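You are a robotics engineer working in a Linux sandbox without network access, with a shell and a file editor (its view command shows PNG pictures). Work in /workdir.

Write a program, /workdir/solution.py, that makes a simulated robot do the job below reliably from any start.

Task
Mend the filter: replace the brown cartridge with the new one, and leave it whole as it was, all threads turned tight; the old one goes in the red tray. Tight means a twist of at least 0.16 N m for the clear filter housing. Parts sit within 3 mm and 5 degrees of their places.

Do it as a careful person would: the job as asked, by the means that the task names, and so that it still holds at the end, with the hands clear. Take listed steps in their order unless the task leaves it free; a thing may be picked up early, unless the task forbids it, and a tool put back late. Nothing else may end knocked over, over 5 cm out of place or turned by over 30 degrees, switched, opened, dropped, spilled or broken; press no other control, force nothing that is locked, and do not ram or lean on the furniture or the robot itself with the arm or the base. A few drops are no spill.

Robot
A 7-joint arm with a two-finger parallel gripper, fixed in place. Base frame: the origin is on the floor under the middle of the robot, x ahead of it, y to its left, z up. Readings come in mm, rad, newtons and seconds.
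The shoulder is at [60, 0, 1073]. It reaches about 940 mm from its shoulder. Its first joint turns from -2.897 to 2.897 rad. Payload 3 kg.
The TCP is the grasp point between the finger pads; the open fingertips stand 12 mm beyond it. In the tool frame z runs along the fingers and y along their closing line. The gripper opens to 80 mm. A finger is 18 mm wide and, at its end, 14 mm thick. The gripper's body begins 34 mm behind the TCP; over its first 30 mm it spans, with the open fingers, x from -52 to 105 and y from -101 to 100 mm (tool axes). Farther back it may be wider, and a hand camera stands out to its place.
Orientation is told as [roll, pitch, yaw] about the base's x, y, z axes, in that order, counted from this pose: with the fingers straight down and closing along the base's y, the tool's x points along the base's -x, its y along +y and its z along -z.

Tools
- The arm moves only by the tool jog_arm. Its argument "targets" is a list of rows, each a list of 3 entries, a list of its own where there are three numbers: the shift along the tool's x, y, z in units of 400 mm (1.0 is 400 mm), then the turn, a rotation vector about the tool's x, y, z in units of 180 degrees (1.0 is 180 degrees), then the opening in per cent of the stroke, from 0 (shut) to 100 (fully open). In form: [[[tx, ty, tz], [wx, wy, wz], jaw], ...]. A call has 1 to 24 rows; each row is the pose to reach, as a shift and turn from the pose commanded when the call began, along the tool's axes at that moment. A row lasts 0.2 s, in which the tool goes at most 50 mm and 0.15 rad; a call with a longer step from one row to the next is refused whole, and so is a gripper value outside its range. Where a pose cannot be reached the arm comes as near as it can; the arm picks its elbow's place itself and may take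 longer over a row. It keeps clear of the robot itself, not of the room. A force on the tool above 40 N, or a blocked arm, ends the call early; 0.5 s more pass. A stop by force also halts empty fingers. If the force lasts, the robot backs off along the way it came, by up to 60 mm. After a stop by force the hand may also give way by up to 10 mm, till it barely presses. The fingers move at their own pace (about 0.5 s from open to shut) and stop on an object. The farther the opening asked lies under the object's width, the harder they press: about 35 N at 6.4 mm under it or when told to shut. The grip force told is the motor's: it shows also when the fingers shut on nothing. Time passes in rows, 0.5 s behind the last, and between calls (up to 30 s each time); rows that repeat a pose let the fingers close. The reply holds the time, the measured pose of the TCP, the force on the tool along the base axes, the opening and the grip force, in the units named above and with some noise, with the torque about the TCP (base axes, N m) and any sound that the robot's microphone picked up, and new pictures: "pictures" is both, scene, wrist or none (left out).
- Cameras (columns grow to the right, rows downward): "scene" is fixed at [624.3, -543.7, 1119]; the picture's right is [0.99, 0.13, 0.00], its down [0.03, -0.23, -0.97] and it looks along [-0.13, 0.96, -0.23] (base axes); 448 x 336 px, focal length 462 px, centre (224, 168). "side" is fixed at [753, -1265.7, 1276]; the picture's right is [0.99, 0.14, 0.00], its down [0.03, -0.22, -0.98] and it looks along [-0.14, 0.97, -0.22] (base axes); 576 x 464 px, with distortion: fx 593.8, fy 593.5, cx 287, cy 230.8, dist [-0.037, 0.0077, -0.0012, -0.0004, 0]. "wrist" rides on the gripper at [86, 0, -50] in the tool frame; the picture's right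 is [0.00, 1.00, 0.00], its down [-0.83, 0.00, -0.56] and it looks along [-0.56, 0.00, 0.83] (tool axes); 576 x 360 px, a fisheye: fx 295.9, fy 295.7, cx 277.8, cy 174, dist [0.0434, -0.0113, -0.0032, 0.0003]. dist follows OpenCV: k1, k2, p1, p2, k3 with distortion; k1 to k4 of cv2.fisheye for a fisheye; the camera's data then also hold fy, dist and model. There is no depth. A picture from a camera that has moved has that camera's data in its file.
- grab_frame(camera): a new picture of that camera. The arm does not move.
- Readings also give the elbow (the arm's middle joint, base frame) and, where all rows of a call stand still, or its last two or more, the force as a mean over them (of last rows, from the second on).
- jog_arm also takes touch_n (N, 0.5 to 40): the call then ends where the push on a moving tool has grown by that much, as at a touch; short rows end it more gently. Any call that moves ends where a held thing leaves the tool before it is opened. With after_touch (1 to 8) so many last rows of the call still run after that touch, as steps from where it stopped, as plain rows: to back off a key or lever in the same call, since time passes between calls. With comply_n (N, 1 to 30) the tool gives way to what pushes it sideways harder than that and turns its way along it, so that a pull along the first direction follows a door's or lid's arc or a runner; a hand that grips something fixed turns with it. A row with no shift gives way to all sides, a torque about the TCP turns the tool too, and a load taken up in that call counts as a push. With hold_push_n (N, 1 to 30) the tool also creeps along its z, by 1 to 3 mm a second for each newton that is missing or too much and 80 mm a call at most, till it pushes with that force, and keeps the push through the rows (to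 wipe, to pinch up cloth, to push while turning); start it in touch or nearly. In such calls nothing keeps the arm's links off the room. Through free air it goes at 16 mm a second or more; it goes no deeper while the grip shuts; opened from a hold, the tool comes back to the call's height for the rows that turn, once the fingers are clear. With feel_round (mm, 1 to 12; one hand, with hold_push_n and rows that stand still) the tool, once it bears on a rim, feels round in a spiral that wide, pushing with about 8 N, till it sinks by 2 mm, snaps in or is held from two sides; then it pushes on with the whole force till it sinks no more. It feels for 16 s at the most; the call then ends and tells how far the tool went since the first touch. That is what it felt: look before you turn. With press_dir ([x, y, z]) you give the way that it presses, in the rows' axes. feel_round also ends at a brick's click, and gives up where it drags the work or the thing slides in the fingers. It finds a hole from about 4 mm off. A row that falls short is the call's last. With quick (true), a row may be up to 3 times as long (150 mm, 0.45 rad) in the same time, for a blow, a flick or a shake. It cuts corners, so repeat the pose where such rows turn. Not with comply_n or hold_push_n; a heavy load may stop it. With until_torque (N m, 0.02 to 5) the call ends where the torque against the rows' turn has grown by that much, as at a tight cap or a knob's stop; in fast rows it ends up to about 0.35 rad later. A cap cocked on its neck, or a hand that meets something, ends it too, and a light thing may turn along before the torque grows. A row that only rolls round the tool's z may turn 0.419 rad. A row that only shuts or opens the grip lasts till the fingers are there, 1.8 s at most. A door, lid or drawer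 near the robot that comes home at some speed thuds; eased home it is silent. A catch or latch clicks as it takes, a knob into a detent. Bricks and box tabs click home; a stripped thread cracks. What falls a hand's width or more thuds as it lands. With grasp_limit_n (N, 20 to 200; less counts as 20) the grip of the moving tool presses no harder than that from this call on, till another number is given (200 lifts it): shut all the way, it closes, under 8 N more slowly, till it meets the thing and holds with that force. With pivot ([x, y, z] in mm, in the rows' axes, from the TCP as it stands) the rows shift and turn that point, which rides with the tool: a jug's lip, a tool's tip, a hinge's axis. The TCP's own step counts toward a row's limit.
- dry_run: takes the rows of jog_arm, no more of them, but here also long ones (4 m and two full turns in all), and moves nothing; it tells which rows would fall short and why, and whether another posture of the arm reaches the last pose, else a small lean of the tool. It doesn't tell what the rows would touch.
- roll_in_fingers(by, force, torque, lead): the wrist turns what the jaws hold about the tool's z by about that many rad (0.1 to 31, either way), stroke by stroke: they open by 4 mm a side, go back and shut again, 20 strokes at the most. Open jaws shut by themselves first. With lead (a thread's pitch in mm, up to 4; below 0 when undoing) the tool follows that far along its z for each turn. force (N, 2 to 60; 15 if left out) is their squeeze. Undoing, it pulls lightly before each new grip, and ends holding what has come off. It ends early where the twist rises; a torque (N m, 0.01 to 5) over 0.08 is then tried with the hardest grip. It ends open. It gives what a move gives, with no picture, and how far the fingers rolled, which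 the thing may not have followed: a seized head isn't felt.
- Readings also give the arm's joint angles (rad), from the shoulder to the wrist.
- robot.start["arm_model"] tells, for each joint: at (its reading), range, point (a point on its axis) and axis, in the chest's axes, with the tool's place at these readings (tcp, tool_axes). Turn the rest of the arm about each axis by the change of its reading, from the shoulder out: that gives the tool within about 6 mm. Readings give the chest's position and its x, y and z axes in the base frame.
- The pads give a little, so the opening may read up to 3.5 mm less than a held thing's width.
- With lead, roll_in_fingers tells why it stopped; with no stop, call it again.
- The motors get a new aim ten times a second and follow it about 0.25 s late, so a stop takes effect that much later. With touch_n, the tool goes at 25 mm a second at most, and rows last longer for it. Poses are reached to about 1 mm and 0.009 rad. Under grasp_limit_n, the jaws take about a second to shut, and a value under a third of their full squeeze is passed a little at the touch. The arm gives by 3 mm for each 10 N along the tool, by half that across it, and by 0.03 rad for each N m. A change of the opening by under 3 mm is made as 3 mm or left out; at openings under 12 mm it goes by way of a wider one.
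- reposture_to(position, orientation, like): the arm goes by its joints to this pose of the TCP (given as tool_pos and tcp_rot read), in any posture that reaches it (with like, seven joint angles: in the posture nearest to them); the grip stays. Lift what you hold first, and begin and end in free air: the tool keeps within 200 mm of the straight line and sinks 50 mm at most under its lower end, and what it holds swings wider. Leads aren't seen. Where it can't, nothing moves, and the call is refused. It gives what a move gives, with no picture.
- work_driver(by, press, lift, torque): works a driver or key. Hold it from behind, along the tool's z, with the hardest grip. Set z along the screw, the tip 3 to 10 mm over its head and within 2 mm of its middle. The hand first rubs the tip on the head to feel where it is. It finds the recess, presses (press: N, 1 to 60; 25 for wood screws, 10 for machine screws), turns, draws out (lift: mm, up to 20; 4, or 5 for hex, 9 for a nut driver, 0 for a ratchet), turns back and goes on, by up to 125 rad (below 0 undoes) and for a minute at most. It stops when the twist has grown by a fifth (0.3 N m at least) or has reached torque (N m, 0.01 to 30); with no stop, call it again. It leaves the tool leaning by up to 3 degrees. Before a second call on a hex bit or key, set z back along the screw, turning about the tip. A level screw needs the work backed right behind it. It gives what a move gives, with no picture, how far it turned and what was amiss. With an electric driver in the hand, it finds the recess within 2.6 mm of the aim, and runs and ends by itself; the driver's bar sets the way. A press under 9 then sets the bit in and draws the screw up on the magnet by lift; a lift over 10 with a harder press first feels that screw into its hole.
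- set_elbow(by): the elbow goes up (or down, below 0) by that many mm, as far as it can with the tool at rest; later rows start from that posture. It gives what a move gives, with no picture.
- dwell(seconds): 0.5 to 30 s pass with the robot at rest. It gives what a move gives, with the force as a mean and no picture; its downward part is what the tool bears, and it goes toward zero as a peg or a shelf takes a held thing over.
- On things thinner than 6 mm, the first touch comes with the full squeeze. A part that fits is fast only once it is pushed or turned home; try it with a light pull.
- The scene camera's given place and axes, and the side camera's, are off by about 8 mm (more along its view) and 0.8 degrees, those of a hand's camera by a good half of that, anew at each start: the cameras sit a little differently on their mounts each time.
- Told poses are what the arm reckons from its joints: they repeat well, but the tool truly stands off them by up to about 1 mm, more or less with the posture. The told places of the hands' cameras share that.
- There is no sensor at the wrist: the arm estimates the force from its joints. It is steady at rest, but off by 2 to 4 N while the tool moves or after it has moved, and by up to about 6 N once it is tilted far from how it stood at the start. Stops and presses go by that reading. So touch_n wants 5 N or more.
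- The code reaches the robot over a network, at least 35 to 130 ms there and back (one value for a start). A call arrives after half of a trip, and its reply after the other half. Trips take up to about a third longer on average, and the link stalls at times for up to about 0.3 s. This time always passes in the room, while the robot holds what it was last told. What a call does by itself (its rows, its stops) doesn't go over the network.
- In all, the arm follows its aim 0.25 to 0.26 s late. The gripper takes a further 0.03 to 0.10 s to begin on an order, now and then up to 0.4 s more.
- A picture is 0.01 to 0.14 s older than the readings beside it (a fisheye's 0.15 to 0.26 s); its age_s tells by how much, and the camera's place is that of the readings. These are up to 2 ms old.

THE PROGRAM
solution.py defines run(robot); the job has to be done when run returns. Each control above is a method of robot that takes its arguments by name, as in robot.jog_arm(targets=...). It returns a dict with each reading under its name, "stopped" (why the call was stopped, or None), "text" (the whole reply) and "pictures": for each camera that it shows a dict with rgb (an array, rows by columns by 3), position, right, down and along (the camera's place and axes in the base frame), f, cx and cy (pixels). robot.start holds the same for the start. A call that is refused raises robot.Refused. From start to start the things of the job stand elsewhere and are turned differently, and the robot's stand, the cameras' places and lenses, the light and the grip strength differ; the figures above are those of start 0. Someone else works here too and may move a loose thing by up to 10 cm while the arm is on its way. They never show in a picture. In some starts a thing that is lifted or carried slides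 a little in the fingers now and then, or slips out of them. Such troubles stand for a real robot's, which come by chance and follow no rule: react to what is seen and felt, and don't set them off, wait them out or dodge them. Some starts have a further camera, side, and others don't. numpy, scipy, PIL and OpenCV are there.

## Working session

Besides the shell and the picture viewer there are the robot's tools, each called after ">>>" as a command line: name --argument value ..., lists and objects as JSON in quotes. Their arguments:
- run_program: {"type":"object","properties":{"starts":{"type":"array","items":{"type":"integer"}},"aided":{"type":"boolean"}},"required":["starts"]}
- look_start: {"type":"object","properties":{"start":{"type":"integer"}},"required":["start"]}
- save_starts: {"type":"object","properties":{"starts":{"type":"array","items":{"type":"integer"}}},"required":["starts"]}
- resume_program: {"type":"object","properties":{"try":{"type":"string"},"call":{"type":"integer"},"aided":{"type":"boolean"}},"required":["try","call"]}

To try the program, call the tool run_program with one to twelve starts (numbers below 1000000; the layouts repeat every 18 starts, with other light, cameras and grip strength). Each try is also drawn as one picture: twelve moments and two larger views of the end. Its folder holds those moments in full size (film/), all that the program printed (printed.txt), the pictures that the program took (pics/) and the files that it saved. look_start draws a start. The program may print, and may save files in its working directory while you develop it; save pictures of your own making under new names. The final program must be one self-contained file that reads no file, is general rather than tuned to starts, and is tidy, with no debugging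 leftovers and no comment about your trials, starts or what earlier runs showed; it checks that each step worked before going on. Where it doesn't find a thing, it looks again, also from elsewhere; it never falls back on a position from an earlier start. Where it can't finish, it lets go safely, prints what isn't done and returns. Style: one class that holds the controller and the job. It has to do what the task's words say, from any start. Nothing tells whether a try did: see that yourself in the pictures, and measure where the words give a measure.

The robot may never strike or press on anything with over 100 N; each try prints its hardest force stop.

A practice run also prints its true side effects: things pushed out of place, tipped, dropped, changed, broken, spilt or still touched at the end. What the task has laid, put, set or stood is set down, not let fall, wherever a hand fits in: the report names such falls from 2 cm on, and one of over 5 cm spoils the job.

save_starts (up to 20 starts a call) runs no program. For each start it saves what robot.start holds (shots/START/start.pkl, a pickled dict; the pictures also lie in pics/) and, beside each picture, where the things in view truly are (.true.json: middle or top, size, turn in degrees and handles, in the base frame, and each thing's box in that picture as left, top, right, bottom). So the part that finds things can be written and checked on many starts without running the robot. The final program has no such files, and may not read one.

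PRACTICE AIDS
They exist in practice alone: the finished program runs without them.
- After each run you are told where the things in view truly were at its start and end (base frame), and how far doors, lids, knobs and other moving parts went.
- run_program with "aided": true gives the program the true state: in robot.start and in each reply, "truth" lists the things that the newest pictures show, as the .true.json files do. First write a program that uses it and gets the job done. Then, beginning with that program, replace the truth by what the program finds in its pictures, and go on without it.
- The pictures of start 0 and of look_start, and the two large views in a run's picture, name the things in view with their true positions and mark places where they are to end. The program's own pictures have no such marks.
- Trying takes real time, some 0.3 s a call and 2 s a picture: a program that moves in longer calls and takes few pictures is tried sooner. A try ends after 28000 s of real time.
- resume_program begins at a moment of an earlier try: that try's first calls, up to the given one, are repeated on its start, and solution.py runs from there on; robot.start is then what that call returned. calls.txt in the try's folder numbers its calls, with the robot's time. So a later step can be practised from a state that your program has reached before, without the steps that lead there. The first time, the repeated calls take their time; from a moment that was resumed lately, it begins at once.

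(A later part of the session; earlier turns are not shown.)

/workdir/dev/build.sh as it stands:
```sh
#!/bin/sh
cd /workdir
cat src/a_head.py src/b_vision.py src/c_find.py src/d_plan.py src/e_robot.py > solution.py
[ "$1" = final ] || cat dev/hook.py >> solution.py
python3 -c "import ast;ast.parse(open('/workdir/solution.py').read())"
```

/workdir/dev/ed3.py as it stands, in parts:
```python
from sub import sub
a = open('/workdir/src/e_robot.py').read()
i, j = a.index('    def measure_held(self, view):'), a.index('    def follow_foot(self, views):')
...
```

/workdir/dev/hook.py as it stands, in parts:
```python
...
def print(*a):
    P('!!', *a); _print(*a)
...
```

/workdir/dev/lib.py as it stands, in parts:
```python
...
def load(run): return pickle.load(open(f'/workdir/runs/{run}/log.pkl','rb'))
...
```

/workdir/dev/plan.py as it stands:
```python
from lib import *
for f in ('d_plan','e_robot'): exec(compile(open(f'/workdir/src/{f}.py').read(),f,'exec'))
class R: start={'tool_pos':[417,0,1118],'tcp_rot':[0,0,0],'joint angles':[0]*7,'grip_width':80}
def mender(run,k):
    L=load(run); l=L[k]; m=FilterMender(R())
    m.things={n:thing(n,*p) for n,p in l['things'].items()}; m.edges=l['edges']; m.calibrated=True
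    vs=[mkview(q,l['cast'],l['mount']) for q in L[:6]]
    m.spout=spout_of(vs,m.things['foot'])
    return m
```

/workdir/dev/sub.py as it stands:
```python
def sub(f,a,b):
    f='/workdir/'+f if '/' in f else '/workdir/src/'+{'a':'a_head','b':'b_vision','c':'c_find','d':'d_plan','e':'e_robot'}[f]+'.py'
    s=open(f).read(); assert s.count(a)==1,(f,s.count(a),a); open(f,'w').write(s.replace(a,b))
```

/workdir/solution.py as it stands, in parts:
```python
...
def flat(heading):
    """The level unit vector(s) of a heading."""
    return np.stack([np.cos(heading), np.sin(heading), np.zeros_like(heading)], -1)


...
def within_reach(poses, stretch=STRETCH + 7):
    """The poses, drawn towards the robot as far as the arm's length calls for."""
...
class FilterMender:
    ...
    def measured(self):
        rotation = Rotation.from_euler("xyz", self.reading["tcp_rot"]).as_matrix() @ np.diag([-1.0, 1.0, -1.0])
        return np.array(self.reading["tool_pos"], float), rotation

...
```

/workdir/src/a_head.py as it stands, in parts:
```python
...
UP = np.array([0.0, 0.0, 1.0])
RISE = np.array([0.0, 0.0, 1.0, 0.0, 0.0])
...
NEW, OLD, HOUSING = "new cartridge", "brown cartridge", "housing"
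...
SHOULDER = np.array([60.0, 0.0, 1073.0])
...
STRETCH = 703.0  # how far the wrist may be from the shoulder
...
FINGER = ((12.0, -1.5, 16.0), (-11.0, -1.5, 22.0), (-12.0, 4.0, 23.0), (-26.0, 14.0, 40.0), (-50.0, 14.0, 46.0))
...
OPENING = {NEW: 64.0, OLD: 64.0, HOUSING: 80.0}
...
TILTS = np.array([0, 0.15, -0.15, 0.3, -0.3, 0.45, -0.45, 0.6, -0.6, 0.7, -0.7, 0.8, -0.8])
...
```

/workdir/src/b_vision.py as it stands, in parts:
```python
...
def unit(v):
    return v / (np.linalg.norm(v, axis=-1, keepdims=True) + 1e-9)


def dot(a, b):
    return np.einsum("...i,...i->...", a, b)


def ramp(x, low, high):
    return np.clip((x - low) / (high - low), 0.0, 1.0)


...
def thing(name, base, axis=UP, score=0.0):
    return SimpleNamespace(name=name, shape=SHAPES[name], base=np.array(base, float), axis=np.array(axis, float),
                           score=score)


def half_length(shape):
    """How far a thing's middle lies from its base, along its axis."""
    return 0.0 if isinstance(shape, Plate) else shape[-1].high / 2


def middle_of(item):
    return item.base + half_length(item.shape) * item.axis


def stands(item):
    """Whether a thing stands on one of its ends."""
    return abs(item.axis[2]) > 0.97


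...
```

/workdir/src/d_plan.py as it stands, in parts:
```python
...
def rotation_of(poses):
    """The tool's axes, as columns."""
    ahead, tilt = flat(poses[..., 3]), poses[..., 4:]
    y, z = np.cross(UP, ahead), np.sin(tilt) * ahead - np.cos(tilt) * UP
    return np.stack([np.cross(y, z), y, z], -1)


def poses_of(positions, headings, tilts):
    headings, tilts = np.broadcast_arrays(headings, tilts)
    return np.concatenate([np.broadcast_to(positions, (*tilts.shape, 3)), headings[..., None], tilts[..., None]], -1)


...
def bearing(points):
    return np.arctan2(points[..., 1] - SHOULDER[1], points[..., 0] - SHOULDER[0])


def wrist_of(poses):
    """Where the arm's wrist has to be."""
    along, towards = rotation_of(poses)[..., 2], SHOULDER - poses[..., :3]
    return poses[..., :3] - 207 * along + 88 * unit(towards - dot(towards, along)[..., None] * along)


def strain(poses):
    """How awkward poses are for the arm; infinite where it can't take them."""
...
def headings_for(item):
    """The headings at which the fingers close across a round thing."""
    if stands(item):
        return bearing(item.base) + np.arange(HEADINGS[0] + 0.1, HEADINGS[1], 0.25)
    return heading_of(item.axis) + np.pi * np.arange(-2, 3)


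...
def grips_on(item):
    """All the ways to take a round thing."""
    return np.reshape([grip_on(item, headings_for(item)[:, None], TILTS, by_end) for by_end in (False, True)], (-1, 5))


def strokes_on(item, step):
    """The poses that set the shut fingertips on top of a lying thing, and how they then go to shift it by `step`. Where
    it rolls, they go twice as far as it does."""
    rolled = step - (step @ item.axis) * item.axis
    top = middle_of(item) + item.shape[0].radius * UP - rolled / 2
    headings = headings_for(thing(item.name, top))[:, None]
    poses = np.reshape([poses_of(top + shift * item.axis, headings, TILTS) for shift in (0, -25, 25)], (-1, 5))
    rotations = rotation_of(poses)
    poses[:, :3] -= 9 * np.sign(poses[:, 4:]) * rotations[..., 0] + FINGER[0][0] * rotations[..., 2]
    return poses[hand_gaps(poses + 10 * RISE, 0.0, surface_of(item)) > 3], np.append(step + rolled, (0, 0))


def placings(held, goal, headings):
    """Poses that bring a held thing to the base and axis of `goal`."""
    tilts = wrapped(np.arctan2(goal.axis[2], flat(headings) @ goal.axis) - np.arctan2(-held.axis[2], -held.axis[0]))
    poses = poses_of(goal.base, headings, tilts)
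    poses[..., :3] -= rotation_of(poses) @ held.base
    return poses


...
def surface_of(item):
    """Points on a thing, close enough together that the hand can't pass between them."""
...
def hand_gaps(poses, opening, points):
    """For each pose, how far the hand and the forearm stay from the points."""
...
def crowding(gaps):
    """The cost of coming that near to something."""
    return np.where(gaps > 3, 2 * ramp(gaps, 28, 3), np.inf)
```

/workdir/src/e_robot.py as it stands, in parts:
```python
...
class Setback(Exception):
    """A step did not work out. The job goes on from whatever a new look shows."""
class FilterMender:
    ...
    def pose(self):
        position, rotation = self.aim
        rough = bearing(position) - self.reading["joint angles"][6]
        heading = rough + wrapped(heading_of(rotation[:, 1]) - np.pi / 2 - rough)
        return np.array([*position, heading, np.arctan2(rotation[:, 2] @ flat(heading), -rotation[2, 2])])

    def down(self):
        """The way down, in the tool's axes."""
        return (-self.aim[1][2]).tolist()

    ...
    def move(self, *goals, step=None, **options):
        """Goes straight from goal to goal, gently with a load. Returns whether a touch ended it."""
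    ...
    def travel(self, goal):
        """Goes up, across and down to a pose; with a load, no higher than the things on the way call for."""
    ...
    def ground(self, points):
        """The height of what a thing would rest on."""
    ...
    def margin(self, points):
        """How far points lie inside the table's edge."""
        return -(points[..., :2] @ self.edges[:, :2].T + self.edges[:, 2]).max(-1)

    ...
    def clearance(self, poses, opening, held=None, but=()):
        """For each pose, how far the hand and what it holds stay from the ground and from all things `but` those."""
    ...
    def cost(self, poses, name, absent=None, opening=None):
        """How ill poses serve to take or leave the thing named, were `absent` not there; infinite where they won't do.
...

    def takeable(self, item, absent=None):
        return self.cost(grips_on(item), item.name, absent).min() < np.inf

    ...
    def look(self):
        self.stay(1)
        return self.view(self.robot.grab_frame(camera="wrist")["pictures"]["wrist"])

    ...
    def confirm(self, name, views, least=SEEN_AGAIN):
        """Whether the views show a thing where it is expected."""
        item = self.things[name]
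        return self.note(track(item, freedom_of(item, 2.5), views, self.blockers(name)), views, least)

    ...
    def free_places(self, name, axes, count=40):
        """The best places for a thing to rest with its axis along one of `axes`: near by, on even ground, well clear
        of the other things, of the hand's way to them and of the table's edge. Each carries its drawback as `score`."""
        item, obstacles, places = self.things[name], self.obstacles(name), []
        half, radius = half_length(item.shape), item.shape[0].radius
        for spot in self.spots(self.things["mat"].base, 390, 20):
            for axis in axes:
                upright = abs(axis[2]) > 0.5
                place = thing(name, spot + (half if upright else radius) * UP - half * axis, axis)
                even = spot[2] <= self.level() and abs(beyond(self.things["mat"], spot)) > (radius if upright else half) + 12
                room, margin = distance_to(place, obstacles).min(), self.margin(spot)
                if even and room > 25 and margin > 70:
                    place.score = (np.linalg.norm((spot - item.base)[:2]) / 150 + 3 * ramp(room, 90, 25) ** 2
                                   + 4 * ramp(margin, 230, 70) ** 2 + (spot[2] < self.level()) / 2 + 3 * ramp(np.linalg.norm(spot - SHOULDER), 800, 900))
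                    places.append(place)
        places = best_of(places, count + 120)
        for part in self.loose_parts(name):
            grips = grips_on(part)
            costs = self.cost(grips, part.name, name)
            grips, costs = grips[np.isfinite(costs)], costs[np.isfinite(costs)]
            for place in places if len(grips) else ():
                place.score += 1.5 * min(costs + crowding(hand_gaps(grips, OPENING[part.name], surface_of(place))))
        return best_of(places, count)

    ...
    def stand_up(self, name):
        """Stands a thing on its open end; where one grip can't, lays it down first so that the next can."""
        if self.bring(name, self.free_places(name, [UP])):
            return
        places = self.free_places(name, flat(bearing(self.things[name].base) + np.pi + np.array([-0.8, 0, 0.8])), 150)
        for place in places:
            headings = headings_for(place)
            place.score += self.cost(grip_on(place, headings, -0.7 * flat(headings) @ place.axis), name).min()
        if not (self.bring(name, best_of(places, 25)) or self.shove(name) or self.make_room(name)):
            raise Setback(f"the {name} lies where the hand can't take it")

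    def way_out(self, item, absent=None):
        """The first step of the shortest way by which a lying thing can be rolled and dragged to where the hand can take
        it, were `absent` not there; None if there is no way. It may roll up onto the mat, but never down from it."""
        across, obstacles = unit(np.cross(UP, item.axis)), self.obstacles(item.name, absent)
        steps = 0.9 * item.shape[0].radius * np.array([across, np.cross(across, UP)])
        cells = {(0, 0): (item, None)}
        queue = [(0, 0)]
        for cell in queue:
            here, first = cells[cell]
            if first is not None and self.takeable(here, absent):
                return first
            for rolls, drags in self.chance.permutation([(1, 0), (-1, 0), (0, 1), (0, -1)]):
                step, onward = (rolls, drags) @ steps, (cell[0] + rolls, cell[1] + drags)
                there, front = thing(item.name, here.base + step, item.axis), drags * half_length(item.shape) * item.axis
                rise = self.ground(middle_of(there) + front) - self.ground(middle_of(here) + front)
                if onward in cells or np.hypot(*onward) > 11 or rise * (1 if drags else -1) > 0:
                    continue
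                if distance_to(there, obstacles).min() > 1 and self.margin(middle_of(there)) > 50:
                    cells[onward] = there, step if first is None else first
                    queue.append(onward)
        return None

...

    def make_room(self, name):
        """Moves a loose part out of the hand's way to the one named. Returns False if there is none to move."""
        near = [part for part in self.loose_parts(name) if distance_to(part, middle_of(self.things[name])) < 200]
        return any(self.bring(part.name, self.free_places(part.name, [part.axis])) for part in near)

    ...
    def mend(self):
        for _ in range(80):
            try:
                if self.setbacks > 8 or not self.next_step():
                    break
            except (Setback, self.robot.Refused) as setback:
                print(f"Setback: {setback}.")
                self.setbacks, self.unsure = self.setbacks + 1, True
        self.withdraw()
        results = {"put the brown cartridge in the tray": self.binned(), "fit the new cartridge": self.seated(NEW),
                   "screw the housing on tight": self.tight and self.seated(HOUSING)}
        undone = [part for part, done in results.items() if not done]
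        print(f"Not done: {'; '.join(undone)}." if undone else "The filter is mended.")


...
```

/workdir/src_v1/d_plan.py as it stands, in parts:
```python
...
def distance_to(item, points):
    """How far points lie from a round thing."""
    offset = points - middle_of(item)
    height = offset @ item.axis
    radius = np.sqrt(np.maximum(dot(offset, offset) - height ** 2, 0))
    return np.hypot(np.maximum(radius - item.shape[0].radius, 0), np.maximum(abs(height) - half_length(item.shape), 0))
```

View /workdir/runs/031_start203/film.png

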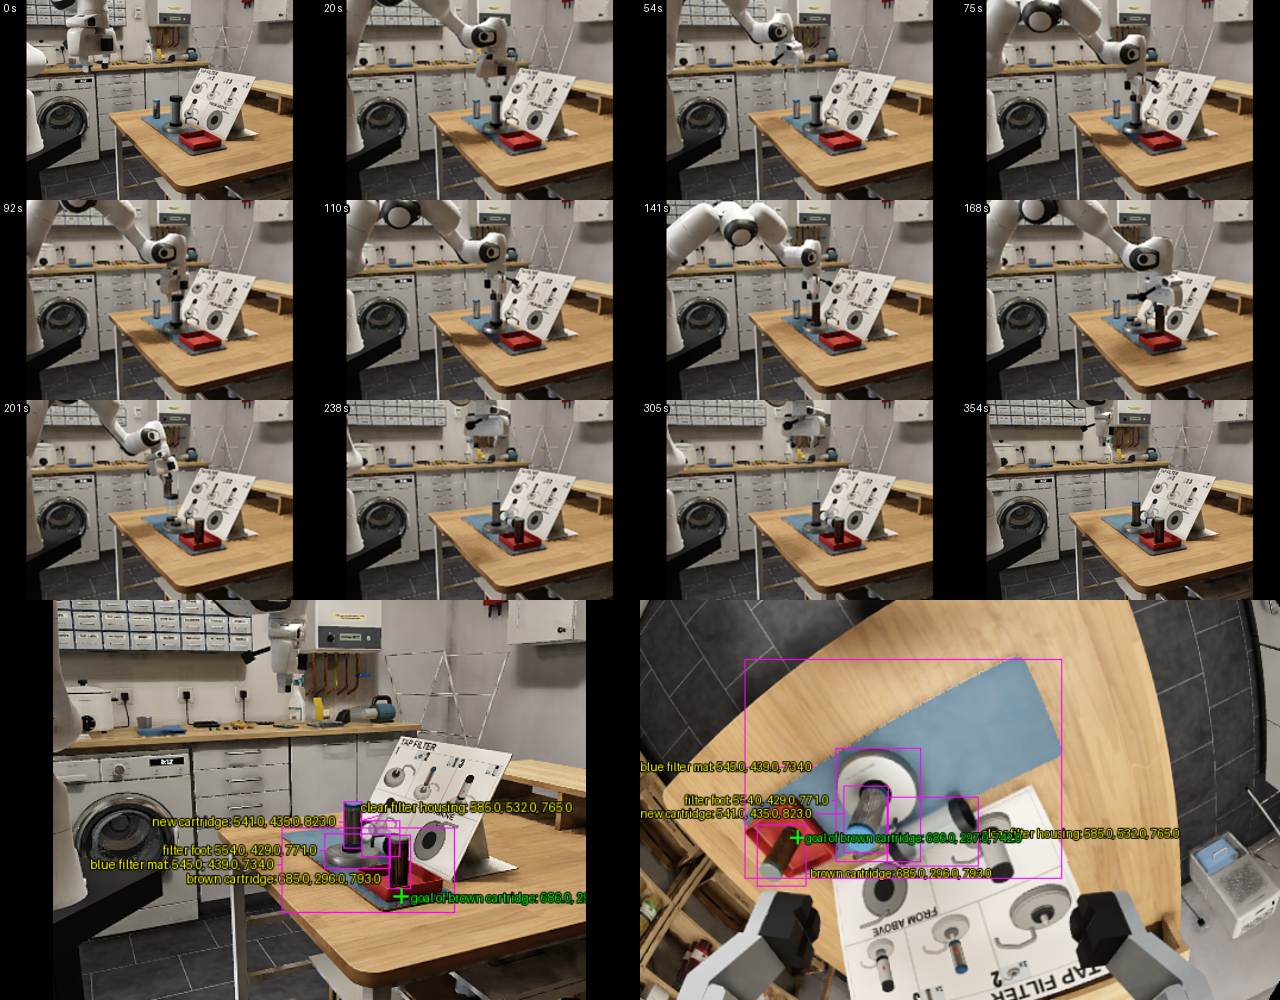

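View /workdir/runs/031_start201/film.png

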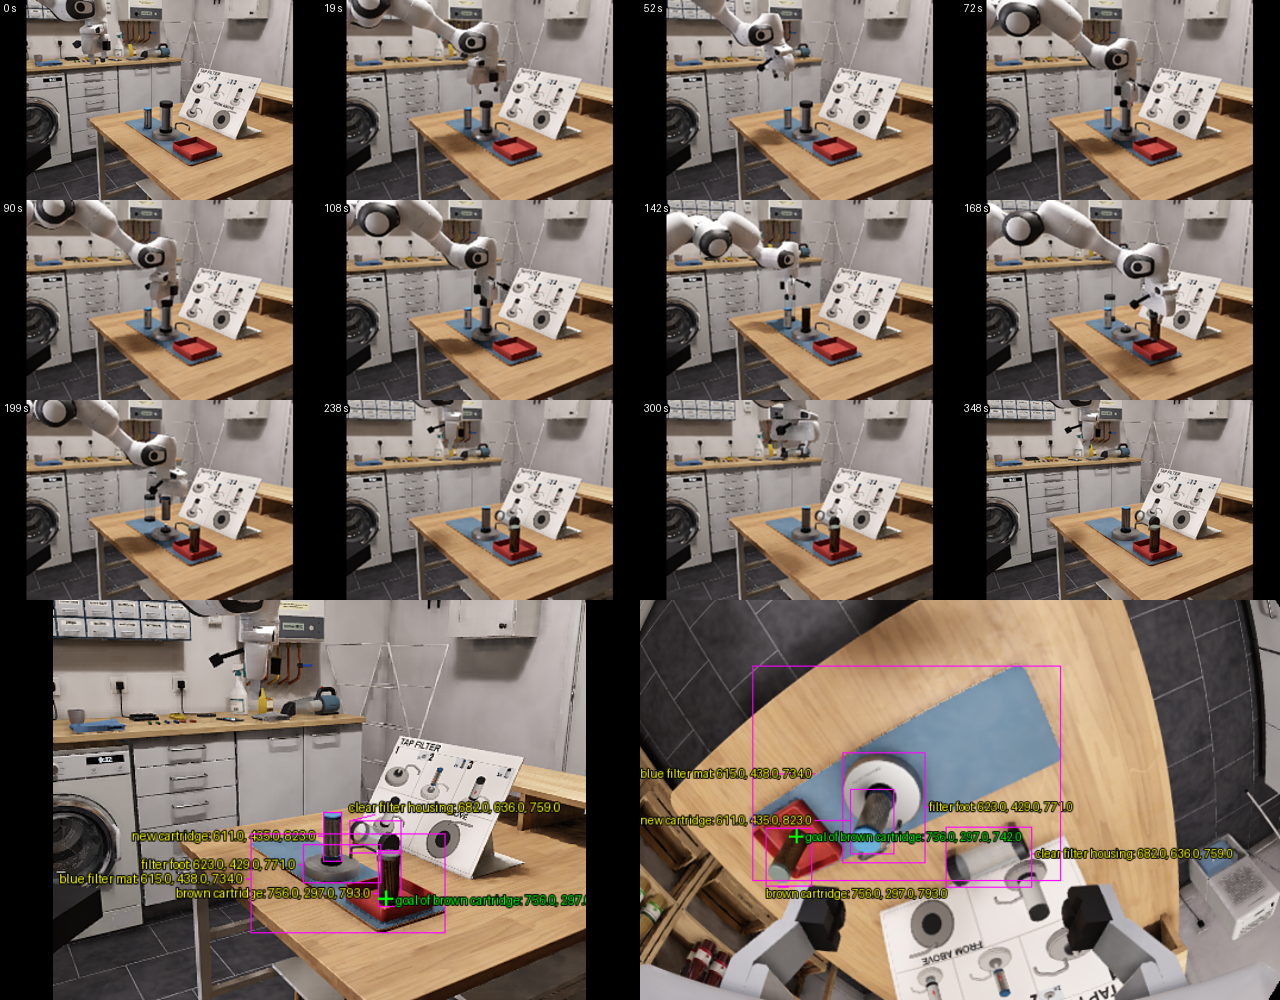

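```bash
cd /workdir && cat dev/roller.py dev/mc.py dev/lib.py dev/sub.py; grep -n -B3 -A8 "slipped" runs/031_start203/trace.txt | cut -c1-220 | head -40
```

```text
class Roller(Dev):
    def ready(s, name):
        b = s.things[name].base.copy(); s.n = getattr(s, 'n', 0) + 1
        if s.n > 3: raise RuntimeError('enough')
        s.takeable = lambda item, absent=None: np.linalg.norm(item.base - b) > 40
        print('before', desc(s.things[name]), s.tru(name))
        try: print('rolled', s.roll_out(name), desc(s.things[name]))
        finally: del s.takeable
        s.review(); print('after', desc(s.things[name]), s.tru(name))
Dev = Roller
# Monte Carlo: which lying poses can be taken?
from plan import *
import sys, glob
rng=np.random.default_rng(0)
class Stop(Exception): pass
def stop(*a,**k): raise Stop
ims=[]
for run in sys.argv[2:]:
    m=mender(run,8); name={'n':NEW,'o':OLD,'h':HOUSING}[sys.argv[1]]
    m.things={n:i for n,i in m.things.items() if n not in SEAT}
    if name==HOUSING: m.things[NEW]=m.seat(NEW)
    m.travel=stop
    F=m.things['foot'].base; im=np.full((640,640,3),255,np.uint8)
    px=lambda p: tuple(np.int32([320-(p[1]-F[1])*0.8,320-(p[0]-F[0])*0.8]).tolist())
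    for p in m.obstacles(name):
        if p[2]<830: cv2.circle(im,px(p),2,(0,0,0),-1)
    M=m.things['mat']; ac=np.cross(UP,M.axis)
    cv2.polylines(im,[np.int32([px(M.base+a*280*M.axis+b*85*ac) for a,b in((1,1),(1,-1),(-1,-1),(-1,1))])],True,(200,100,0))
    for R in (780,870): cv2.circle(im,px(SHOULDER),int(R*0.8),(150,150,150))
    sp=m.spots(F,300,10); r=SHAPES[name][0].radius; h=half_length(SHAPES[name]); res=[]; bad=[]
    sp=sp[(sp[:,2]<=m.level()+5)&(np.linalg.norm((sp-F)[:,:2],axis=1)<300)]
    while len(res)<250:
        s=sp[rng.integers(len(sp))]; ax=flat(rng.uniform(0,6.28)); it=thing(name,s+r*UP-h*ax,ax)
        lf=m.things.get('leaflet')
        if distance_to(it,m.obstacles(name)).min()<1: continue
        if lf is not None and abs((s-lf.base)@(np.cross(UP,lf.axis)))<105 and abs((s-lf.base)@lf.axis)<230: continue
        m.things[name]=it
        if m.takeable(it): res.append(0)
        else:
          try: m.roll_out(name); res.append(2)
          except Stop: res.append(1)
        cv2.line(im,px(s-20*ax),px(s+20*ax),[(170,230,170),(0,160,255),(0,0,255)][res[-1]],2)
    print(run,np.bincount(res,minlength=3)); ims.append(im)
cv2.imwrite('m.png',np.hstack(ims))
import pickle,glob,os,sys,time
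import numpy as np, cv2
for f in ('a_head','b_vision','c_find'): exec(compile(open(f'/workdir/src/{f}.py').read(),f,'exec'))
DOWN=np.diag([-1.,1.,-1.])
np.set_printoptions(precision=2,suppress=True,linewidth=200)
def load(run): return pickle.load(open(f'/workdir/runs/{run}/log.pkl','rb'))
def tr(L,name):
    for l in L[::-1]:
        for t in l.get('truth',[]):
            if name in t['name'] and 'centre' in t: return t
def mkview(l,cast=(0,0),mount=None):
    v=view_of(l['pictures']['wrist'],cast,mount); a=l.get('arm',l)
    mask_hand(v,np.array(a['tool_pos']),Rotation.from_euler('xyz',a['tcp_rot']).as_matrix()@DOWN,a['grip_width']); return v
def draw(v,items,k=2,box=None,g=0.7,mask=True):
    im=(255*(np.clip(v.rgb,0,255)/255)**g)[:,:,::-1].astype(np.uint8).copy()
    if mask: im[v.usable<0.5]=im[v.usable<0.5]//2+np.array([60,0,60],np.uint8)
    im=cv2.resize(im,None,fx=k,fy=k,interpolation=cv2.INTER_CUBIC)
    for it in items:
        others=[o for o in items if o is not it and not isinstance(o.shape,Plate)]
        for c,P,N,D in outline(it.shape,it.base[None],it.axis[None],v.eye,10):
            ok=(D[0]>0)&in_sight(v,P[0],others)
            for q in project(v,P[0][ok]):
                cv2.circle(im,tuple(int(x) for x in np.round(((q+.5)*k-.5)*8)),8,(0,255,0),-1,cv2.LINE_AA,3)
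    if box: im=im[int(box[1]*k):int(box[3]*k),int(box[0]*k):int(box[2]*k)]
    return im
import json
TT=json.load(open('/workdir/dev/truth.json'))
def true(s):
    T=TT[str(s%18)]; H=T['clear filter housing']; u=flat(np.radians(H['yaw'])); v=np.cross(UP,u); f=np.array([*H['centre'][:2],738.])
    return SimpleNamespace(u=u,v=v,foot=f,mat=f+5*v,tray=np.array([*T['red tray'].get('top',T['red tray'].get('centre'))[:2],768.]),new=T.get('new cartridge'))
def sub(f,a,b):
    f='/workdir/'+f if '/' in f else '/workdir/src/'+{'a':'a_head','b':'b_vision','c':'c_find','d':'d_plan','e':'e_robot'}[f]+'.py'
    s=open(f).read(); assert s.count(a)==1,(f,s.count(a),a); open(f,'w').write(s.replace(a,b))
172-> carry foot cpu 18
173-  #128 t232.0 n22  [507.2, 506.9, 958.0] [-0.004, 0.002, 0.848] F [1.4, 0.2, -0.8] Tz -0.09 w 56.2 q [ 0.52  0.53  0.4   1.66 -0.24  1.    0.14] elb [ 241.  139. 1306.]  
174-  #129 t233.1 n22  [506.9, 507.1, 987.2] [-0.005, -0.002, 0.843] F [1.3, -2.3, -0.5] Tz -0.04 w 0.0 q [ 0.51  0.5   0.4   1.64 -0.22  1.05  0.14] elb [ 234.  135. 1314.] stopped in row 3: the held thing left the tool
175:!! Setback: the housing slipped out of the fingers.
176-> review cpu 18
177-  #130 t234.5 n3  [506.9, 507.2, 987.2] [-0.005, -0.002, 0.843] F [1.3, -2.2, -0.4] Tz -0.04 w 24.0 q [ 0.51  0.5   0.4   1.64 -0.22  1.05  0.14] elb [ 234.  135. 1314.]  
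178-  #131 t238.1 n15  [533.8, 307.7, 1133.4] [0.0, 0.066, 1.283] F [2.3, 0.1, -0.7] Tz -0.01 w 80.0 q [ 0.19  0.05  0.41  1.84 -0.06  1.31 -0.67] elb [ 143.   49. 1385.]  
179-  #132 t238.8 n1  [533.8, 307.8, 1133.3] [0.0, 0.066, 1.283] F [2.3, 0.1, -0.5] Tz -0.02 w 80.0 q [ 0.19  0.05  0.41  1.84 -0.06  1.31 -0.67] elb [ 143.   49. 1385.]  
180-  #133 pic 21
181-  #134 t241.3 n9  [445.7, 381.3, 1132.8] [-0.002, 0.071, 0.789] F [1.4, 0.0, 0.5] Tz -0.13 w 80.0 q [ 0.29 -0.01  0.49  1.91  0.    1.32 -0.01] elb [ 115.   57. 1390.]  
182-  #135 t242.1 n1  [446.2, 380.6, 1133.0] [0.002, 0.071, 0.789] F [1.7, -0.1, -0.1] Tz -0.13 w 80.0 q [ 0.29 -0.01  0.49  1.91  0.01  1.32 -0.01] elb [ 115.   57. 1390.]  
183-  #136 pic 22
```

```bash
cd /workdir/dev && cat > ed4.py <<'EOF'
from sub import sub
import re
sub('b','''    """How far points lie from a round thing."""
    offset = points - middle_of(item)
    height = offset @ item.axis
    radius = np.sqrt(np.maximum(dot(offset, offset) - height ** 2, 0))
    return np.hypot(np.maximum(radius - item.shape[0].radius, 0), np.maximum(abs(height) - half_length(item.shape), 0))
''','''    """How far points lie from a round thing; below 0 inside."""
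    offset = points - middle_of(item)
    height = offset @ item.axis
    radius = np.sqrt(np.maximum(dot(offset, offset) - height ** 2, 0))
    outside = np.array([radius - item.shape[0].radius, abs(height) - half_length(item.shape)])
    return np.hypot(*np.maximum(outside, 0)) + np.minimum(outside.max(0), 0)
''')
s=open('/workdir/src/d_plan.py').read()
a=s.index('def strokes_on'); b=s.index('def placings')
s=s[:a]+'''def strokes_on(item, step):
    """The poses that set the shut fingertips on top of a lying thing, and how they then go to shift it by `step`. Where
    it rolls, they go twice as far as it does."""
    rolled = step - (step @ item.axis) * item.axis
    top = middle_of(item) + item.shape[0].radius * UP + item.shape[0].radius / 2 * unit(rolled.round(3)) - rolled
    headings = headings_for(thing(item.name, top))[:, None]
    poses = np.reshape([poses_of(top + shift * item.axis, headings, TILTS) for shift in (0, -30, 30)], (-1, 5))
    rotations = rotation_of(poses)
    poses[:, :3] -= 9 * np.sign(poses[:, 4:]) * rotations[..., 0] + FINGER[0][0] * rotations[..., 2]
    poses = poses[np.isfinite(strain(poses))]
    return poses[hand_gaps(poses + 10 * RISE, 0.0, surface_of(item)) > 3], np.append(step + rolled, (0, 0))


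'''+s[b:]
open('/workdir/src/d_plan.py','w').write(s)
s=open('/workdir/src/e_robot.py').read()
a=s.index('    def way_out'); b=s.index('    def make_room')
s=s[:a]+'''    def best_stroke(self, item, step):
        """The first and last pose of the best stroke that shifts a lying thing by `step`, or else by half of it; None if
        there is no such stroke."""
        for share in (1.0, 0.5):
            starts, run = strokes_on(item, share * step)
            costs = self.cost(starts, item.name, opening=0.0) + self.cost(starts + run, item.name, opening=0.0)
            if np.isfinite(costs).any():
                return starts[costs.argmin()], starts[costs.argmin()] + run
        return None

    def way_out(self, item):
        """The first step of the shortest way by which a lying thing can be rolled and dragged to where the hand can take
        it; None if there is no way. It may roll up onto the mat, but never down from it."""
        across, obstacles = unit(np.cross(UP, item.axis)), self.obstacles(item.name)
        steps = item.shape[0].radius * np.array([across, np.cross(across, UP)])
        reached, queue = {(0, 0)}, [((0, 0), item, None)]
        for cell, here, first in queue:
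            for rolls, drags in self.chance.permutation([(1, 0), (-1, 0), (0, 1), (0, -1)]):
                step, onward = (rolls, drags) @ steps, (cell[0] + rolls, cell[1] + drags)
                there, front = thing(item.name, here.base + step, item.axis), drags * half_length(item.shape) * item.axis
                rise = self.ground(middle_of(there) + front) - self.ground(middle_of(here) + front)
                if onward in reached or np.hypot(*onward) > 10 or rise * (1 if drags else -1) > 0:
                    continue
                there.base[2] += max(rise, 0)
                if distance_to(there, obstacles).min() < -5 or self.margin(middle_of(there)) < 50:
                    continue
                if self.best_stroke(here, step):
                    reached.add(onward)
                    queue.append((onward, there, step if first is None else first))
                    if self.takeable(there):
                        return queue[-1][2]
        return None

    def shove(self, name):
        """Takes a lying thing one step on its way out, by a stroke of the shut fingertips over its top. Returns False if
        that can't be done."""
        item = self.things[name]
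        step = None if stands(item) else self.way_out(item)
        if step is None:
            return False
        start, end = self.best_stroke(item, step)
        self.opening = 0.0
        self.travel(start + 10 * RISE)
        if self.move(start - 18 * RISE, step=1.5, touch_n=6):
            self.move(self.pose() + end - start, step=2, hold_push_n=7, press_dir=self.down())
        self.move(self.pose() + 50 * RISE)
        self.things[name] = thing(name, item.base + 0.75 * step, item.axis)
        if not self.confirm(name, [self.look()]) or (self.things[name].base - item.base) @ unit(step) < 4:
            raise Setback(f"the {name} did not follow the fingertips")
        return True

'''+s[b:]
open('/workdir/src/e_robot.py','w').write(s)
sub('e','''    def takeable(self, item, absent=None):
        return self.cost(grips_on(item), item.name, absent).min() < np.inf''','''    def takeable(self, item):
        return np.isfinite(self.cost(grips_on(item), item.name)).any()''')
sub('e','''            for place in places if len(grips) else ():
                place.score += 1.5 * min(costs + crowding(hand_gaps(grips, OPENING[part.name], surface_of(place))))
''','''            for place in places:
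                if len(grips):
                    place.score += 1.5 * min(costs + crowding(hand_gaps(grips, OPENING[part.name], surface_of(place))))
                else:
                    place.score += 6 * ramp(distance_to(place, middle_of(part)), 260, 100)
''')
sub('e','for _ in range(80):','for _ in range(120):')
EOF
python3 ed4.py && cat > p5.py <<'EOF'
from plan import *
import time
def last(run,name):
    L=load(run); ks=[k for k,l in enumerate(L) if name in l['things']]; return mender(run,ks[-1])
for run,name in (('031_start201',HOUSING),('031_start203',HOUSING),('031_start207',HOUSING),('031_start153',NEW)):
    m=last(run,name); F=m.things['foot'].base; u=m.things['mat'].axis; u=u*np.sign(u@(m.things['tray'].base-F)); v=np.cross(UP,u)
    uv=lambda p:np.array([(p-F)@u,(p-F)@v]).round()
    print({n:uv(middle_of(i)) for n,i in m.things.items()})
    for k in range(14):
        it=m.things[name]; t=time.time()
        if m.takeable(it): print(run,'takeable'); break
        step=m.way_out(it)
        if step is None:
            print(run,'no way',time.time()-t)
            if name==NEW and HOUSING in m.things:
                p=m.free_places(HOUSING,[UP])[0]; print('room',uv(p.base)); m.things[HOUSING]=p; continue
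            break
        a,b=m.best_stroke(it,step)
        print(run,uv(middle_of(it)),uv(F+step),a.round(2),(b-a).round(),'%.1fs'%(time.time()-t))
        m.things[name]=thing(name,it.base+step,it.axis)
EOF
python3 p5.py
```

```text
{'mat': array([1., 7.]), 'foot': array([0., 0.]), 'brown cartridge': array([201.,   6.]), 'leaflet': array([-20., 343.]), 'tray': array([201.,   5.]), 'new cartridge': array([-0.,  0.]), 'housing': array([-93., 194.])}
031_start201 no way 0.17144155502319336
{'mat': array([0., 5.]), 'foot': array([0., 0.]), 'brown cartridge': array([200.,   2.]), 'leaflet': array([ -2., 220.]), 'tray': array([200.,   3.]), 'new cartridge': array([-0., -0.]), 'housing': array([-38.,  99.])}
031_start203 no way 0.9893755912780762
{'mat': array([0., 6.]), 'foot': array([0., 0.]), 'brown cartridge': array([201.,   4.]), 'leaflet': array([-43., 335.]), 'tray': array([200.,   4.]), 'new cartridge': array([-0.,  1.]), 'housing': array([-188.,  174.])}
031_start207 [-188.  174.] [  3. -29.] [527.6  719.05 803.75   1.03   0.6 ] [-37. -45.   0.   0.   0.] 0.4s
031_start207 [-185.  145.] [  3. -29.] [487.15 717.59 803.29   1.03   0.45] [-37. -45.   0.   0.   0.] 0.3s
031_start207 takeable
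{'mat': array([0., 5.]), 'foot': array([0., 0.]), 'brown cartridge': array([202.,   6.]), 'housing': array([-168.,   48.]), 'leaflet': array([-38., 335.]), 'tray': array([200.,   4.]), 'new cartridge': array([-90., 181.])}
031_start153 no way 12.72856855392456
room [-226.  -38.]
031_start153 [-90. 181.] [-14. -14.] [585.07 633.73 782.84   3.9   -0.45] [-40.   0.   0.   0.   0.] 0.3s
031_start153 takeable
```

```bash
cd /workdir/dev && cat > p6.py <<'EOF'
from plan import *
def last(run,name):
    L=load(run); ks=[k for k,l in enumerate(L) if name in l['things']]; return mender(run,ks[-1])
for run,name in (('031_start201',HOUSING),('031_start203',HOUSING)):
    m=last(run,name); F=m.things['foot'].base; u=m.things['mat'].axis; u=u*np.sign(u@(m.things['tray'].base-F)); v=np.cross(UP,u)
    uv=lambda p:np.stack([(p-F)@u,(p-F)@v,p[...,2]],-1).round()
    it=m.things[name]; print(run,uv(middle_of(it)),it.axis@u,it.axis@v,it.axis[2],'r',np.linalg.norm(middle_of(it)[:2]),'spout',uv(F+m.spout[[0,-1]]))
    lf=m.things['leaflet']; S=surface_of(lf); print(' leaflet bottom',uv(S[S[:,2]<S[:,2].min()+1][[0,-1]]))
    across=unit(np.cross(UP,it.axis)); steps=29*np.array([across,np.cross(across,UP)])
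    for d in [(1,0),(-1,0),(0,1),(0,-1)]:
        step=np.array(d)@steps; there=thing(name,it.base+step,it.axis)
        print('  step',uv(F+step)[:2],'dist',distance_to(there,m.obstacles(name)).min().round(1))
        for share in (1,.5):
            st,run_=strokes_on(it,share*step)
            if not len(st): print('     none in reach'); continue
            c0=m.clearance(st,0.,but=(name,)); c1=m.clearance(st+run_,0.,but=(name,)); c=np.minimum(c0,c1); k=c.argmax()
            print('     ',len(st),'best clearance',c0[k].round(1),c1[k].round(1),st[k].round(2),strain(st[k]).round(1),strain(st[k]+run_).round(1))
    top=middle_of(it)+29*UP
    for sh in (-30,0,30):
      P=poses_of(top+sh*it.axis,bearing(top)+np.array([0,np.pi])[:,None],np.array([.6,.8,.9,1.0,-.6,-.8,-.9,-1.0])).reshape(-1,5); R=rotation_of(P); P[:,:3]-=9*np.sign(P[:,4:])*R[...,0]+12*R[...,2]
      print(sh,np.linalg.norm(wrist_of(P)-SHOULDER,axis=1).round()[[0,1,2,3,12,13,14,15]])
EOF
python3 p6.py
```

```text
031_start201 [-93. 194. 758.] 0.9996163410375288 0.02680260013152574 0.0069847947140868755 r 933.2837139107493 spout [[ -3.  58. 801.]
 [ 84.  74. 801.]]
 leaflet bottom [[-227.  241.  730.]
 [ 193.  253.  730.]]
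  step [-1. 29.] dist 6.0
      43 best clearance 38.1 37.0 [647.61 646.62 802.     3.8   -0.8 ] 1.8 inf
     none in reach
  step [  1. -29.] dist 55.2
     none in reach
     none in reach
  step [29.  1.] dist 28.7
     none in reach
     none in reach
  step [-29.  -1.] dist 28.5
      14 best clearance 47.0 52.9 [657.37 657.42 816.29   0.55   0.8 ] 2.3 inf
      14 best clearance 47.0 52.9 [657.29 657.35 816.4    0.55   0.8 ] 2.3 inf
-30 [717. 704. 702. 704. 717. 704. 702. 704.]
0 [717. 704. 702. 703. 717. 704. 702. 703.]
30 [718. 705. 703. 704. 718. 705. 703. 704.]
031_start203 [-38.  99. 765.] 0.9918121354902556 0.11155057046170062 -0.062170363776296526 r 791.5830474096612 spout [[ -0.  58. 801.]
 [ 87.  70. 801.]]
 leaflet bottom [[-210.  117.  730.]
 [ 210.  129.  730.]]
  step [-3. 29.] dist -16.6
      550 best clearance 14.4 13.1 [557.94 545.21 809.25   0.79   0.15] 0.2 0.3
      512 best clearance 23.1 22.9 [561.98 551.5  808.04   0.54   0.  ] 0.0 0.6
  step [  3. -29.] dist -15.8
      478 best clearance 13.4 16.4 [568.73 563.32 810.86  -0.21   0.8 ] 0.9 0.9
      512 best clearance 14.0 16.9 [561.18 551.79 811.01   2.79  -0.7 ] 0.8 0.8
  step [29.  3.] dist 5.3
      525 best clearance 19.3 16.9 [565.74 554.97 822.83   4.04  -0.3 ] 0.5 0.5
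      525 best clearance 28.3 22.2 [556.55 547.31 822.82   0.54  -0.15] 0.6 0.7
  step [-29.  -3.] dist 7.8
      22 best clearance 4.3 1.9 [585.31 532.97 796.49   2.54  -0.6 ] 0.7 0.7
      14 best clearance 0.0 0.0 [584.23 533.79 795.59  -0.71  -0.6 ] 1.2 1.0
-30 [574. 563. 563. 565. 574. 563. 563. 565.]
0 [577. 567. 566. 569. 577. 567. 566. 569.]
30 [581. 571. 570. 573. 581. 571. 570. 573.]
```

```bash
cd /workdir/dev && cat > ed4.py <<'EOF'
from sub import sub
sub('d','''    rolled = step - (step @ item.axis) * item.axis
    top = middle_of(item) + item.shape[0].radius * UP + item.shape[0].radius / 2 * unit(rolled.round(3)) - rolled
''','''    across, radius = unit(np.cross(UP, item.axis)), item.shape[0].radius
    rolled = round(step @ across)
    top = middle_of(item) + radius * UP + (np.sign(rolled) * radius / 2 - rolled) * across
''')
sub('d','np.append(step + rolled, (0, 0))','np.append(step + rolled * across, (0, 0))')
EOF
python3 ed4.py; python3 p5.py; cd ..; dev/build.sh; cat >> solution.py <<'EOF'
class Exp(Dev):
    def mend(s):
        h = 0.3
        for tilt, tw in ((0.8, 0.0), (-0.8, np.pi), (0.0, 0.0)):
            base = poses_of(SHOULDER + 500 * flat(h) + 0 * UP, h + tw, tilt)
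            s.move(base)
            far = poses_of(SHOULDER + 1000 * flat(h) - 20 * UP, h + tw, tilt)
            for st in (695, 703, 707, 710, 713, 716, 718):
                g = within_reach(within_reach(far, st), st)
                within_reach.__defaults__ = (730,)
                try: s.move(g, step=20)
                except Setback as e: print(e)
                print(tilt, st, (s.measured()[0] - g[:3]).round(1), s.reading['joint angles'], s.reading['contact_force'], s.reading['clock'], np.linalg.norm(wrist_of(s.pose()) - SHOULDER).round(1))
            s.move(base)
            print('back', s.reading['joint angles'])
Dev = Exp
EOF
```

```text
{'mat': array([1., 7.]), 'foot': array([0., 0.]), 'brown cartridge': array([201.,   6.]), 'leaflet': array([-20., 343.]), 'tray': array([201.,   5.]), 'new cartridge': array([-0.,  0.]), 'housing': array([-93., 194.])}
031_start201 no way 0.034784555435180664
{'mat': array([0., 5.]), 'foot': array([0., 0.]), 'brown cartridge': array([200.,   2.]), 'leaflet': array([ -2., 220.]), 'tray': array([200.,   3.]), 'new cartridge': array([-0., -0.]), 'housing': array([-38.,  99.])}
031_start203 no way 1.0586509704589844
{'mat': array([0., 6.]), 'foot': array([0., 0.]), 'brown cartridge': array([201.,   4.]), 'leaflet': array([-43., 335.]), 'tray': array([200.,   4.]), 'new cartridge': array([-0.,  1.]), 'housing': array([-188.,  174.])}
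031_start207 [-188.  174.] [  3. -29.] [527.6  719.05 803.75   1.03   0.6 ] [-37. -45.   0.   0.   0.] 0.5s
031_start207 [-185.  145.] [  3. -29.] [487.15 717.59 803.29   1.03   0.45] [-37. -45.   0.   0.   0.] 0.3s
031_start207 takeable
{'mat': array([0., 5.]), 'foot': array([0., 0.]), 'brown cartridge': array([202.,   6.]), 'housing': array([-168.,   48.]), 'leaflet': array([-38., 335.]), 'tray': array([200.,   4.]), 'new cartridge': array([-90., 181.])}
031_start153 no way 14.260435104370117
room [-226.  -38.]
031_start153 [-90. 181.] [-14. -14.] [585.07 633.73 782.84   3.9   -0.45] [-40.   0.   0.   0.   0.] 0.3s
031_start153 takeable
```

>>> run_program --starts '[0]' --aided true

```text
start 0: the program ran to its end; ended at 59 s after 29 calls; force stops 0; side effects: none; picture: runs/032_start0/film.png
truly, at the start (base frame, mm): new cartridge middle [469.0, 448.0, 789.0], turned -9.0 degrees; clear filter housing middle [541.0, 364.0, 830.0], turned -45.0 degrees; brown cartridge middle [541.0, 364.0, 823.0], turned -45.0 degrees; red tray top [686.0, 226.0, 742.0], turned -45.0 degrees
truly, at the end (base frame, mm): new cartridge middle [469.0, 448.0, 789.0], turned -9.0 degrees; clear filter housing middle [541.0, 364.0, 830.0], turned -45.0 degrees; brown cartridge middle [541.0, 364.0, 823.0], turned -45.0 degrees; red tray top [686.0, 226.0, 742.0], turned -45.0 degrees; red tray middle [686.0, 226.0, 753.0], turned -45.0 degrees; filter foot middle [553.0, 358.0, 771.0], turned -45.0 degrees; blue filter mat middle [544.0, 368.0, 734.0], turned -45.0 degrees
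0.8 695 [-0.   0.9  0.1] [0.227, 0.946, 0.126, 0.988, -0.176, 0.415, 0.089] [1.2, 1.1, 0.7] 7.5 695.1
0.8 703 [-0.7  0.   0.2] [0.23, 0.993, 0.127, 0.902, -0.173, 0.45, 0.08] [1.5, -1.1, 1.5] 8.6 702.7
0.8 707 [-0.3  0.3  0.6] [0.234, 1.025, 0.127, 0.846, -0.171, 0.475, 0.075] [0.6, 0.0, 0.2] 9.7 706.8
0.8 710 [-0.7 -0.1  0.4] [0.237, 1.051, 0.129, 0.799, -0.169, 0.496, 0.07] [0.9, -0.1, 1.2] 10.8 709.6
0.8 713 [ 0.   0.3 -0.1] [0.243, 1.089, 0.129, 0.73, -0.166, 0.525, 0.063] [1.8, 0.1, 0.3] 11.9 712.9
0.8 716 [ 0.4  0.6 -0.5] [0.248, 1.134, 0.131, 0.648, -0.162, 0.562, 0.056] [1.9, 0.2, 2.1] 13.0 716.2
0.8 718 [-0.5 -0.2  0.1] [0.25, 1.166, 0.138, 0.588, -0.157, 0.597, 0.038] [1.1, 0.7, 1.6] 14.0 718.0
back [0.302, -0.298, 0.12, 2.726, 0.6, -0.098, -0.492]
-0.8 695 [ 0.4  0.1 -0.7] [0.36, 0.946, -0.099, 0.986, 0.138, 0.414, -3.21] [0.8, 1.8, -0.9] 30.0 695.2
-0.8 703 [-0.2 -0.5  0.2] [0.354, 0.993, -0.099, 0.899, 0.134, 0.452, -3.203] [0.5, 2.2, 0.8] 31.0 702.9
-0.8 707 [-0.1 -0.6 -0.4] [0.351, 1.026, -0.099, 0.843, 0.131, 0.476, -3.197] [-1.4, 1.7, 0.8] 32.1 706.9
-0.8 710 [0.1 0.6 0.2] [0.349, 1.059, -0.099, 0.782, 0.127, 0.504, -3.192] [0.2, -0.2, 0.6] 33.1 710.1
-0.8 713 [-0.1  0.3 -0.3] [0.346, 1.086, -0.099, 0.735, 0.126, 0.524, -3.189] [0.9, 0.0, 0.9] 34.2 713.0
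-0.8 716 [ 0.1 -0.  -0.1] [0.34, 1.126, -0.099, 0.66, 0.122, 0.559, -3.183] [1.8, 1.3, 0.7] 35.2 716.0
-0.8 718 [-0.1 -0.3 -0.2] [0.335, 1.164, -0.099, 0.592, 0.12, 0.588, -3.178] [2.0, -0.2, 1.0] 36.3 717.9
back [0.295, -0.304, -0.08, 2.749, -0.387, -0.112, -2.829]
0.0 695 [0.1 0.7 0. ] [-0.101, 0.887, 0.777, 0.965, -0.578, 1.477, 0.216] [-0.2, 0.3, 0.5] 49.9 695.1
0.0 703 [0.1 0.  0.9] [-0.058, 0.93, 0.759, 0.867, -0.588, 1.515, 0.197] [-1.3, -0.1, 0.0] 50.9 703.1
0.0 707 [-0.4  0.3  0.2] [-0.035, 0.951, 0.75, 0.822, -0.592, 1.529, 0.19] [-0.1, 0.3, 1.8] 52.0 706.7
0.0 710 [-0.   0.1 -0.6] [-0.014, 0.976, 0.742, 0.771, -0.595, 1.548, 0.18] [1.6, 1.1, -1.3] 53.0 709.9
0.0 713 [-0.1  0.1  0. ] [0.014, 1.002, 0.733, 0.71, -0.6, 1.571, 0.168] [0.5, 1.3, 0.6] 54.0 713.0
0.0 716 [-0.3  0.5 -0.3] [0.038, 1.031, 0.726, 0.648, -0.6, 1.592, 0.143] [0.4, 0.0, 2.7] 55.1 715.7
0.0 718 [ 0.1 -0.3 -0.3] [0.079, 1.07, 0.709, 0.555, -0.606, 1.627, 0.129] [1.2, -0.8, -0.5] 56.3 717.8
back [-0.84, -0.305, 1.068, 2.217, 0.304, 1.096, -0.234]
END t=59 calls=29 pics=0 cpu=1
```

```bash
cd /workdir/dev && cat > ed4.py <<'EOF'
from sub import sub
sub('a','STRETCH = 703.0','STRETCH = 713.0')
sub('d','1.5 * ramp(stretch, STRETCH - 23, STRETCH)','2.2 * ramp(stretch, STRETCH - 33, STRETCH)')
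sub('d','stretch=STRETCH + 7','stretch=STRETCH + 1')
sub('e','within_reach(pose, STRETCH - 20)','within_reach(pose, STRETCH - 30)')
EOF
python3 ed4.py; python3 p5.py; python3 p6.py | tail -20
```

```text
{'mat': array([1., 7.]), 'foot': array([0., 0.]), 'brown cartridge': array([201.,   6.]), 'leaflet': array([-20., 343.]), 'tray': array([201.,   5.]), 'new cartridge': array([-0.,  0.]), 'housing': array([-93., 194.])}
031_start201 [-93. 194.] [  1. -29.] [658.5  657.6  802.16   0.8    0.7 ] [-20. -21.   0.   0.   0.] 1.2s
031_start201 [-92. 165.] [  1. -29.] [647.31 647.12 802.     3.55  -0.8 ] [-40. -42.   0.   0.   0.] 1.1s
031_start201 [-92. 136.] [  1. -29.] [628.71 626.75 802.16   0.3    0.7 ] [-40. -42.   0.   0.   0.] 0.7s
031_start201 [-91. 107.] [  1. -29.] [610.22 605.88 802.17   3.05  -0.6 ] [-40. -42.   0.   0.   0.] 0.6s
031_start201 takeable
{'mat': array([0., 5.]), 'foot': array([0., 0.]), 'brown cartridge': array([200.,   2.]), 'leaflet': array([ -2., 220.]), 'tray': array([200.,   3.]), 'new cartridge': array([-0., -0.]), 'housing': array([-38.,  99.])}
031_start203 no way 1.0550358295440674
{'mat': array([0., 6.]), 'foot': array([0., 0.]), 'brown cartridge': array([201.,   4.]), 'leaflet': array([-43., 335.]), 'tray': array([200.,   4.]), 'new cartridge': array([-0.,  1.]), 'housing': array([-188.,  174.])}
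031_start207 [-188.  174.] [  3. -29.] [527.6  719.05 803.75   1.03   0.6 ] [-37. -45.   0.   0.   0.] 0.6s
031_start207 [-185.  145.] [  3. -29.] [487.15 717.59 803.29   1.03   0.45] [-37. -45.   0.   0.   0.] 0.2s
031_start207 takeable
{'mat': array([0., 5.]), 'foot': array([0., 0.]), 'brown cartridge': array([202.,   6.]), 'housing': array([-168.,   48.]), 'leaflet': array([-38., 335.]), 'tray': array([200.,   4.]), 'new cartridge': array([-90., 181.])}
031_start153 takeable
30 [718. 705. 703. 704. 718. 705. 703. 704.]
031_start203 [-38.  99. 765.] 0.9918121354902556 0.11155057046170062 -0.062170363776296526 r 791.5830474096612 spout [[ -0.  58. 801.]
 [ 87.  70. 801.]]
 leaflet bottom [[-210.  117.  730.]
 [ 210.  129.  730.]]
  step [-3. 29.] dist -16.6
      577 best clearance 14.4 13.1 [557.94 545.21 809.25   0.79   0.15] 0.2 0.3
      534 best clearance 23.6 22.9 [562.29 551.9  808.04   0.54   0.  ] 0.0 0.6
  step [  3. -29.] dist -15.8
      505 best clearance 13.4 16.4 [568.73 563.32 810.86  -0.21   0.8 ] 0.9 0.9
      536 best clearance 14.2 16.9 [560.87 551.4  811.01   2.79  -0.7 ] 0.8 0.8
  step [29.  3.] dist 5.3
      536 best clearance 14.4 14.6 [615.83 515.25 805.52   3.29  -0.15] 0.3 0.3
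      536 best clearance 23.1 23.0 [561.98 551.5  808.04   0.54   0.  ] 0.0 0.0
  step [-29.  -3.] dist 7.8
      536 best clearance 25.4 18.2 [555.89 547.84 809.25   0.54  -0.15] 0.7 0.5
      536 best clearance 25.4 20.4 [555.89 547.84 809.25   0.54  -0.15] 0.7 0.6
-30 [574. 563. 563. 565. 574. 563. 563. 565.]
0 [577. 567. 566. 569. 577. 567. 566. 569.]
30 [581. 571. 570. 573. 581. 571. 570. 573.]
```

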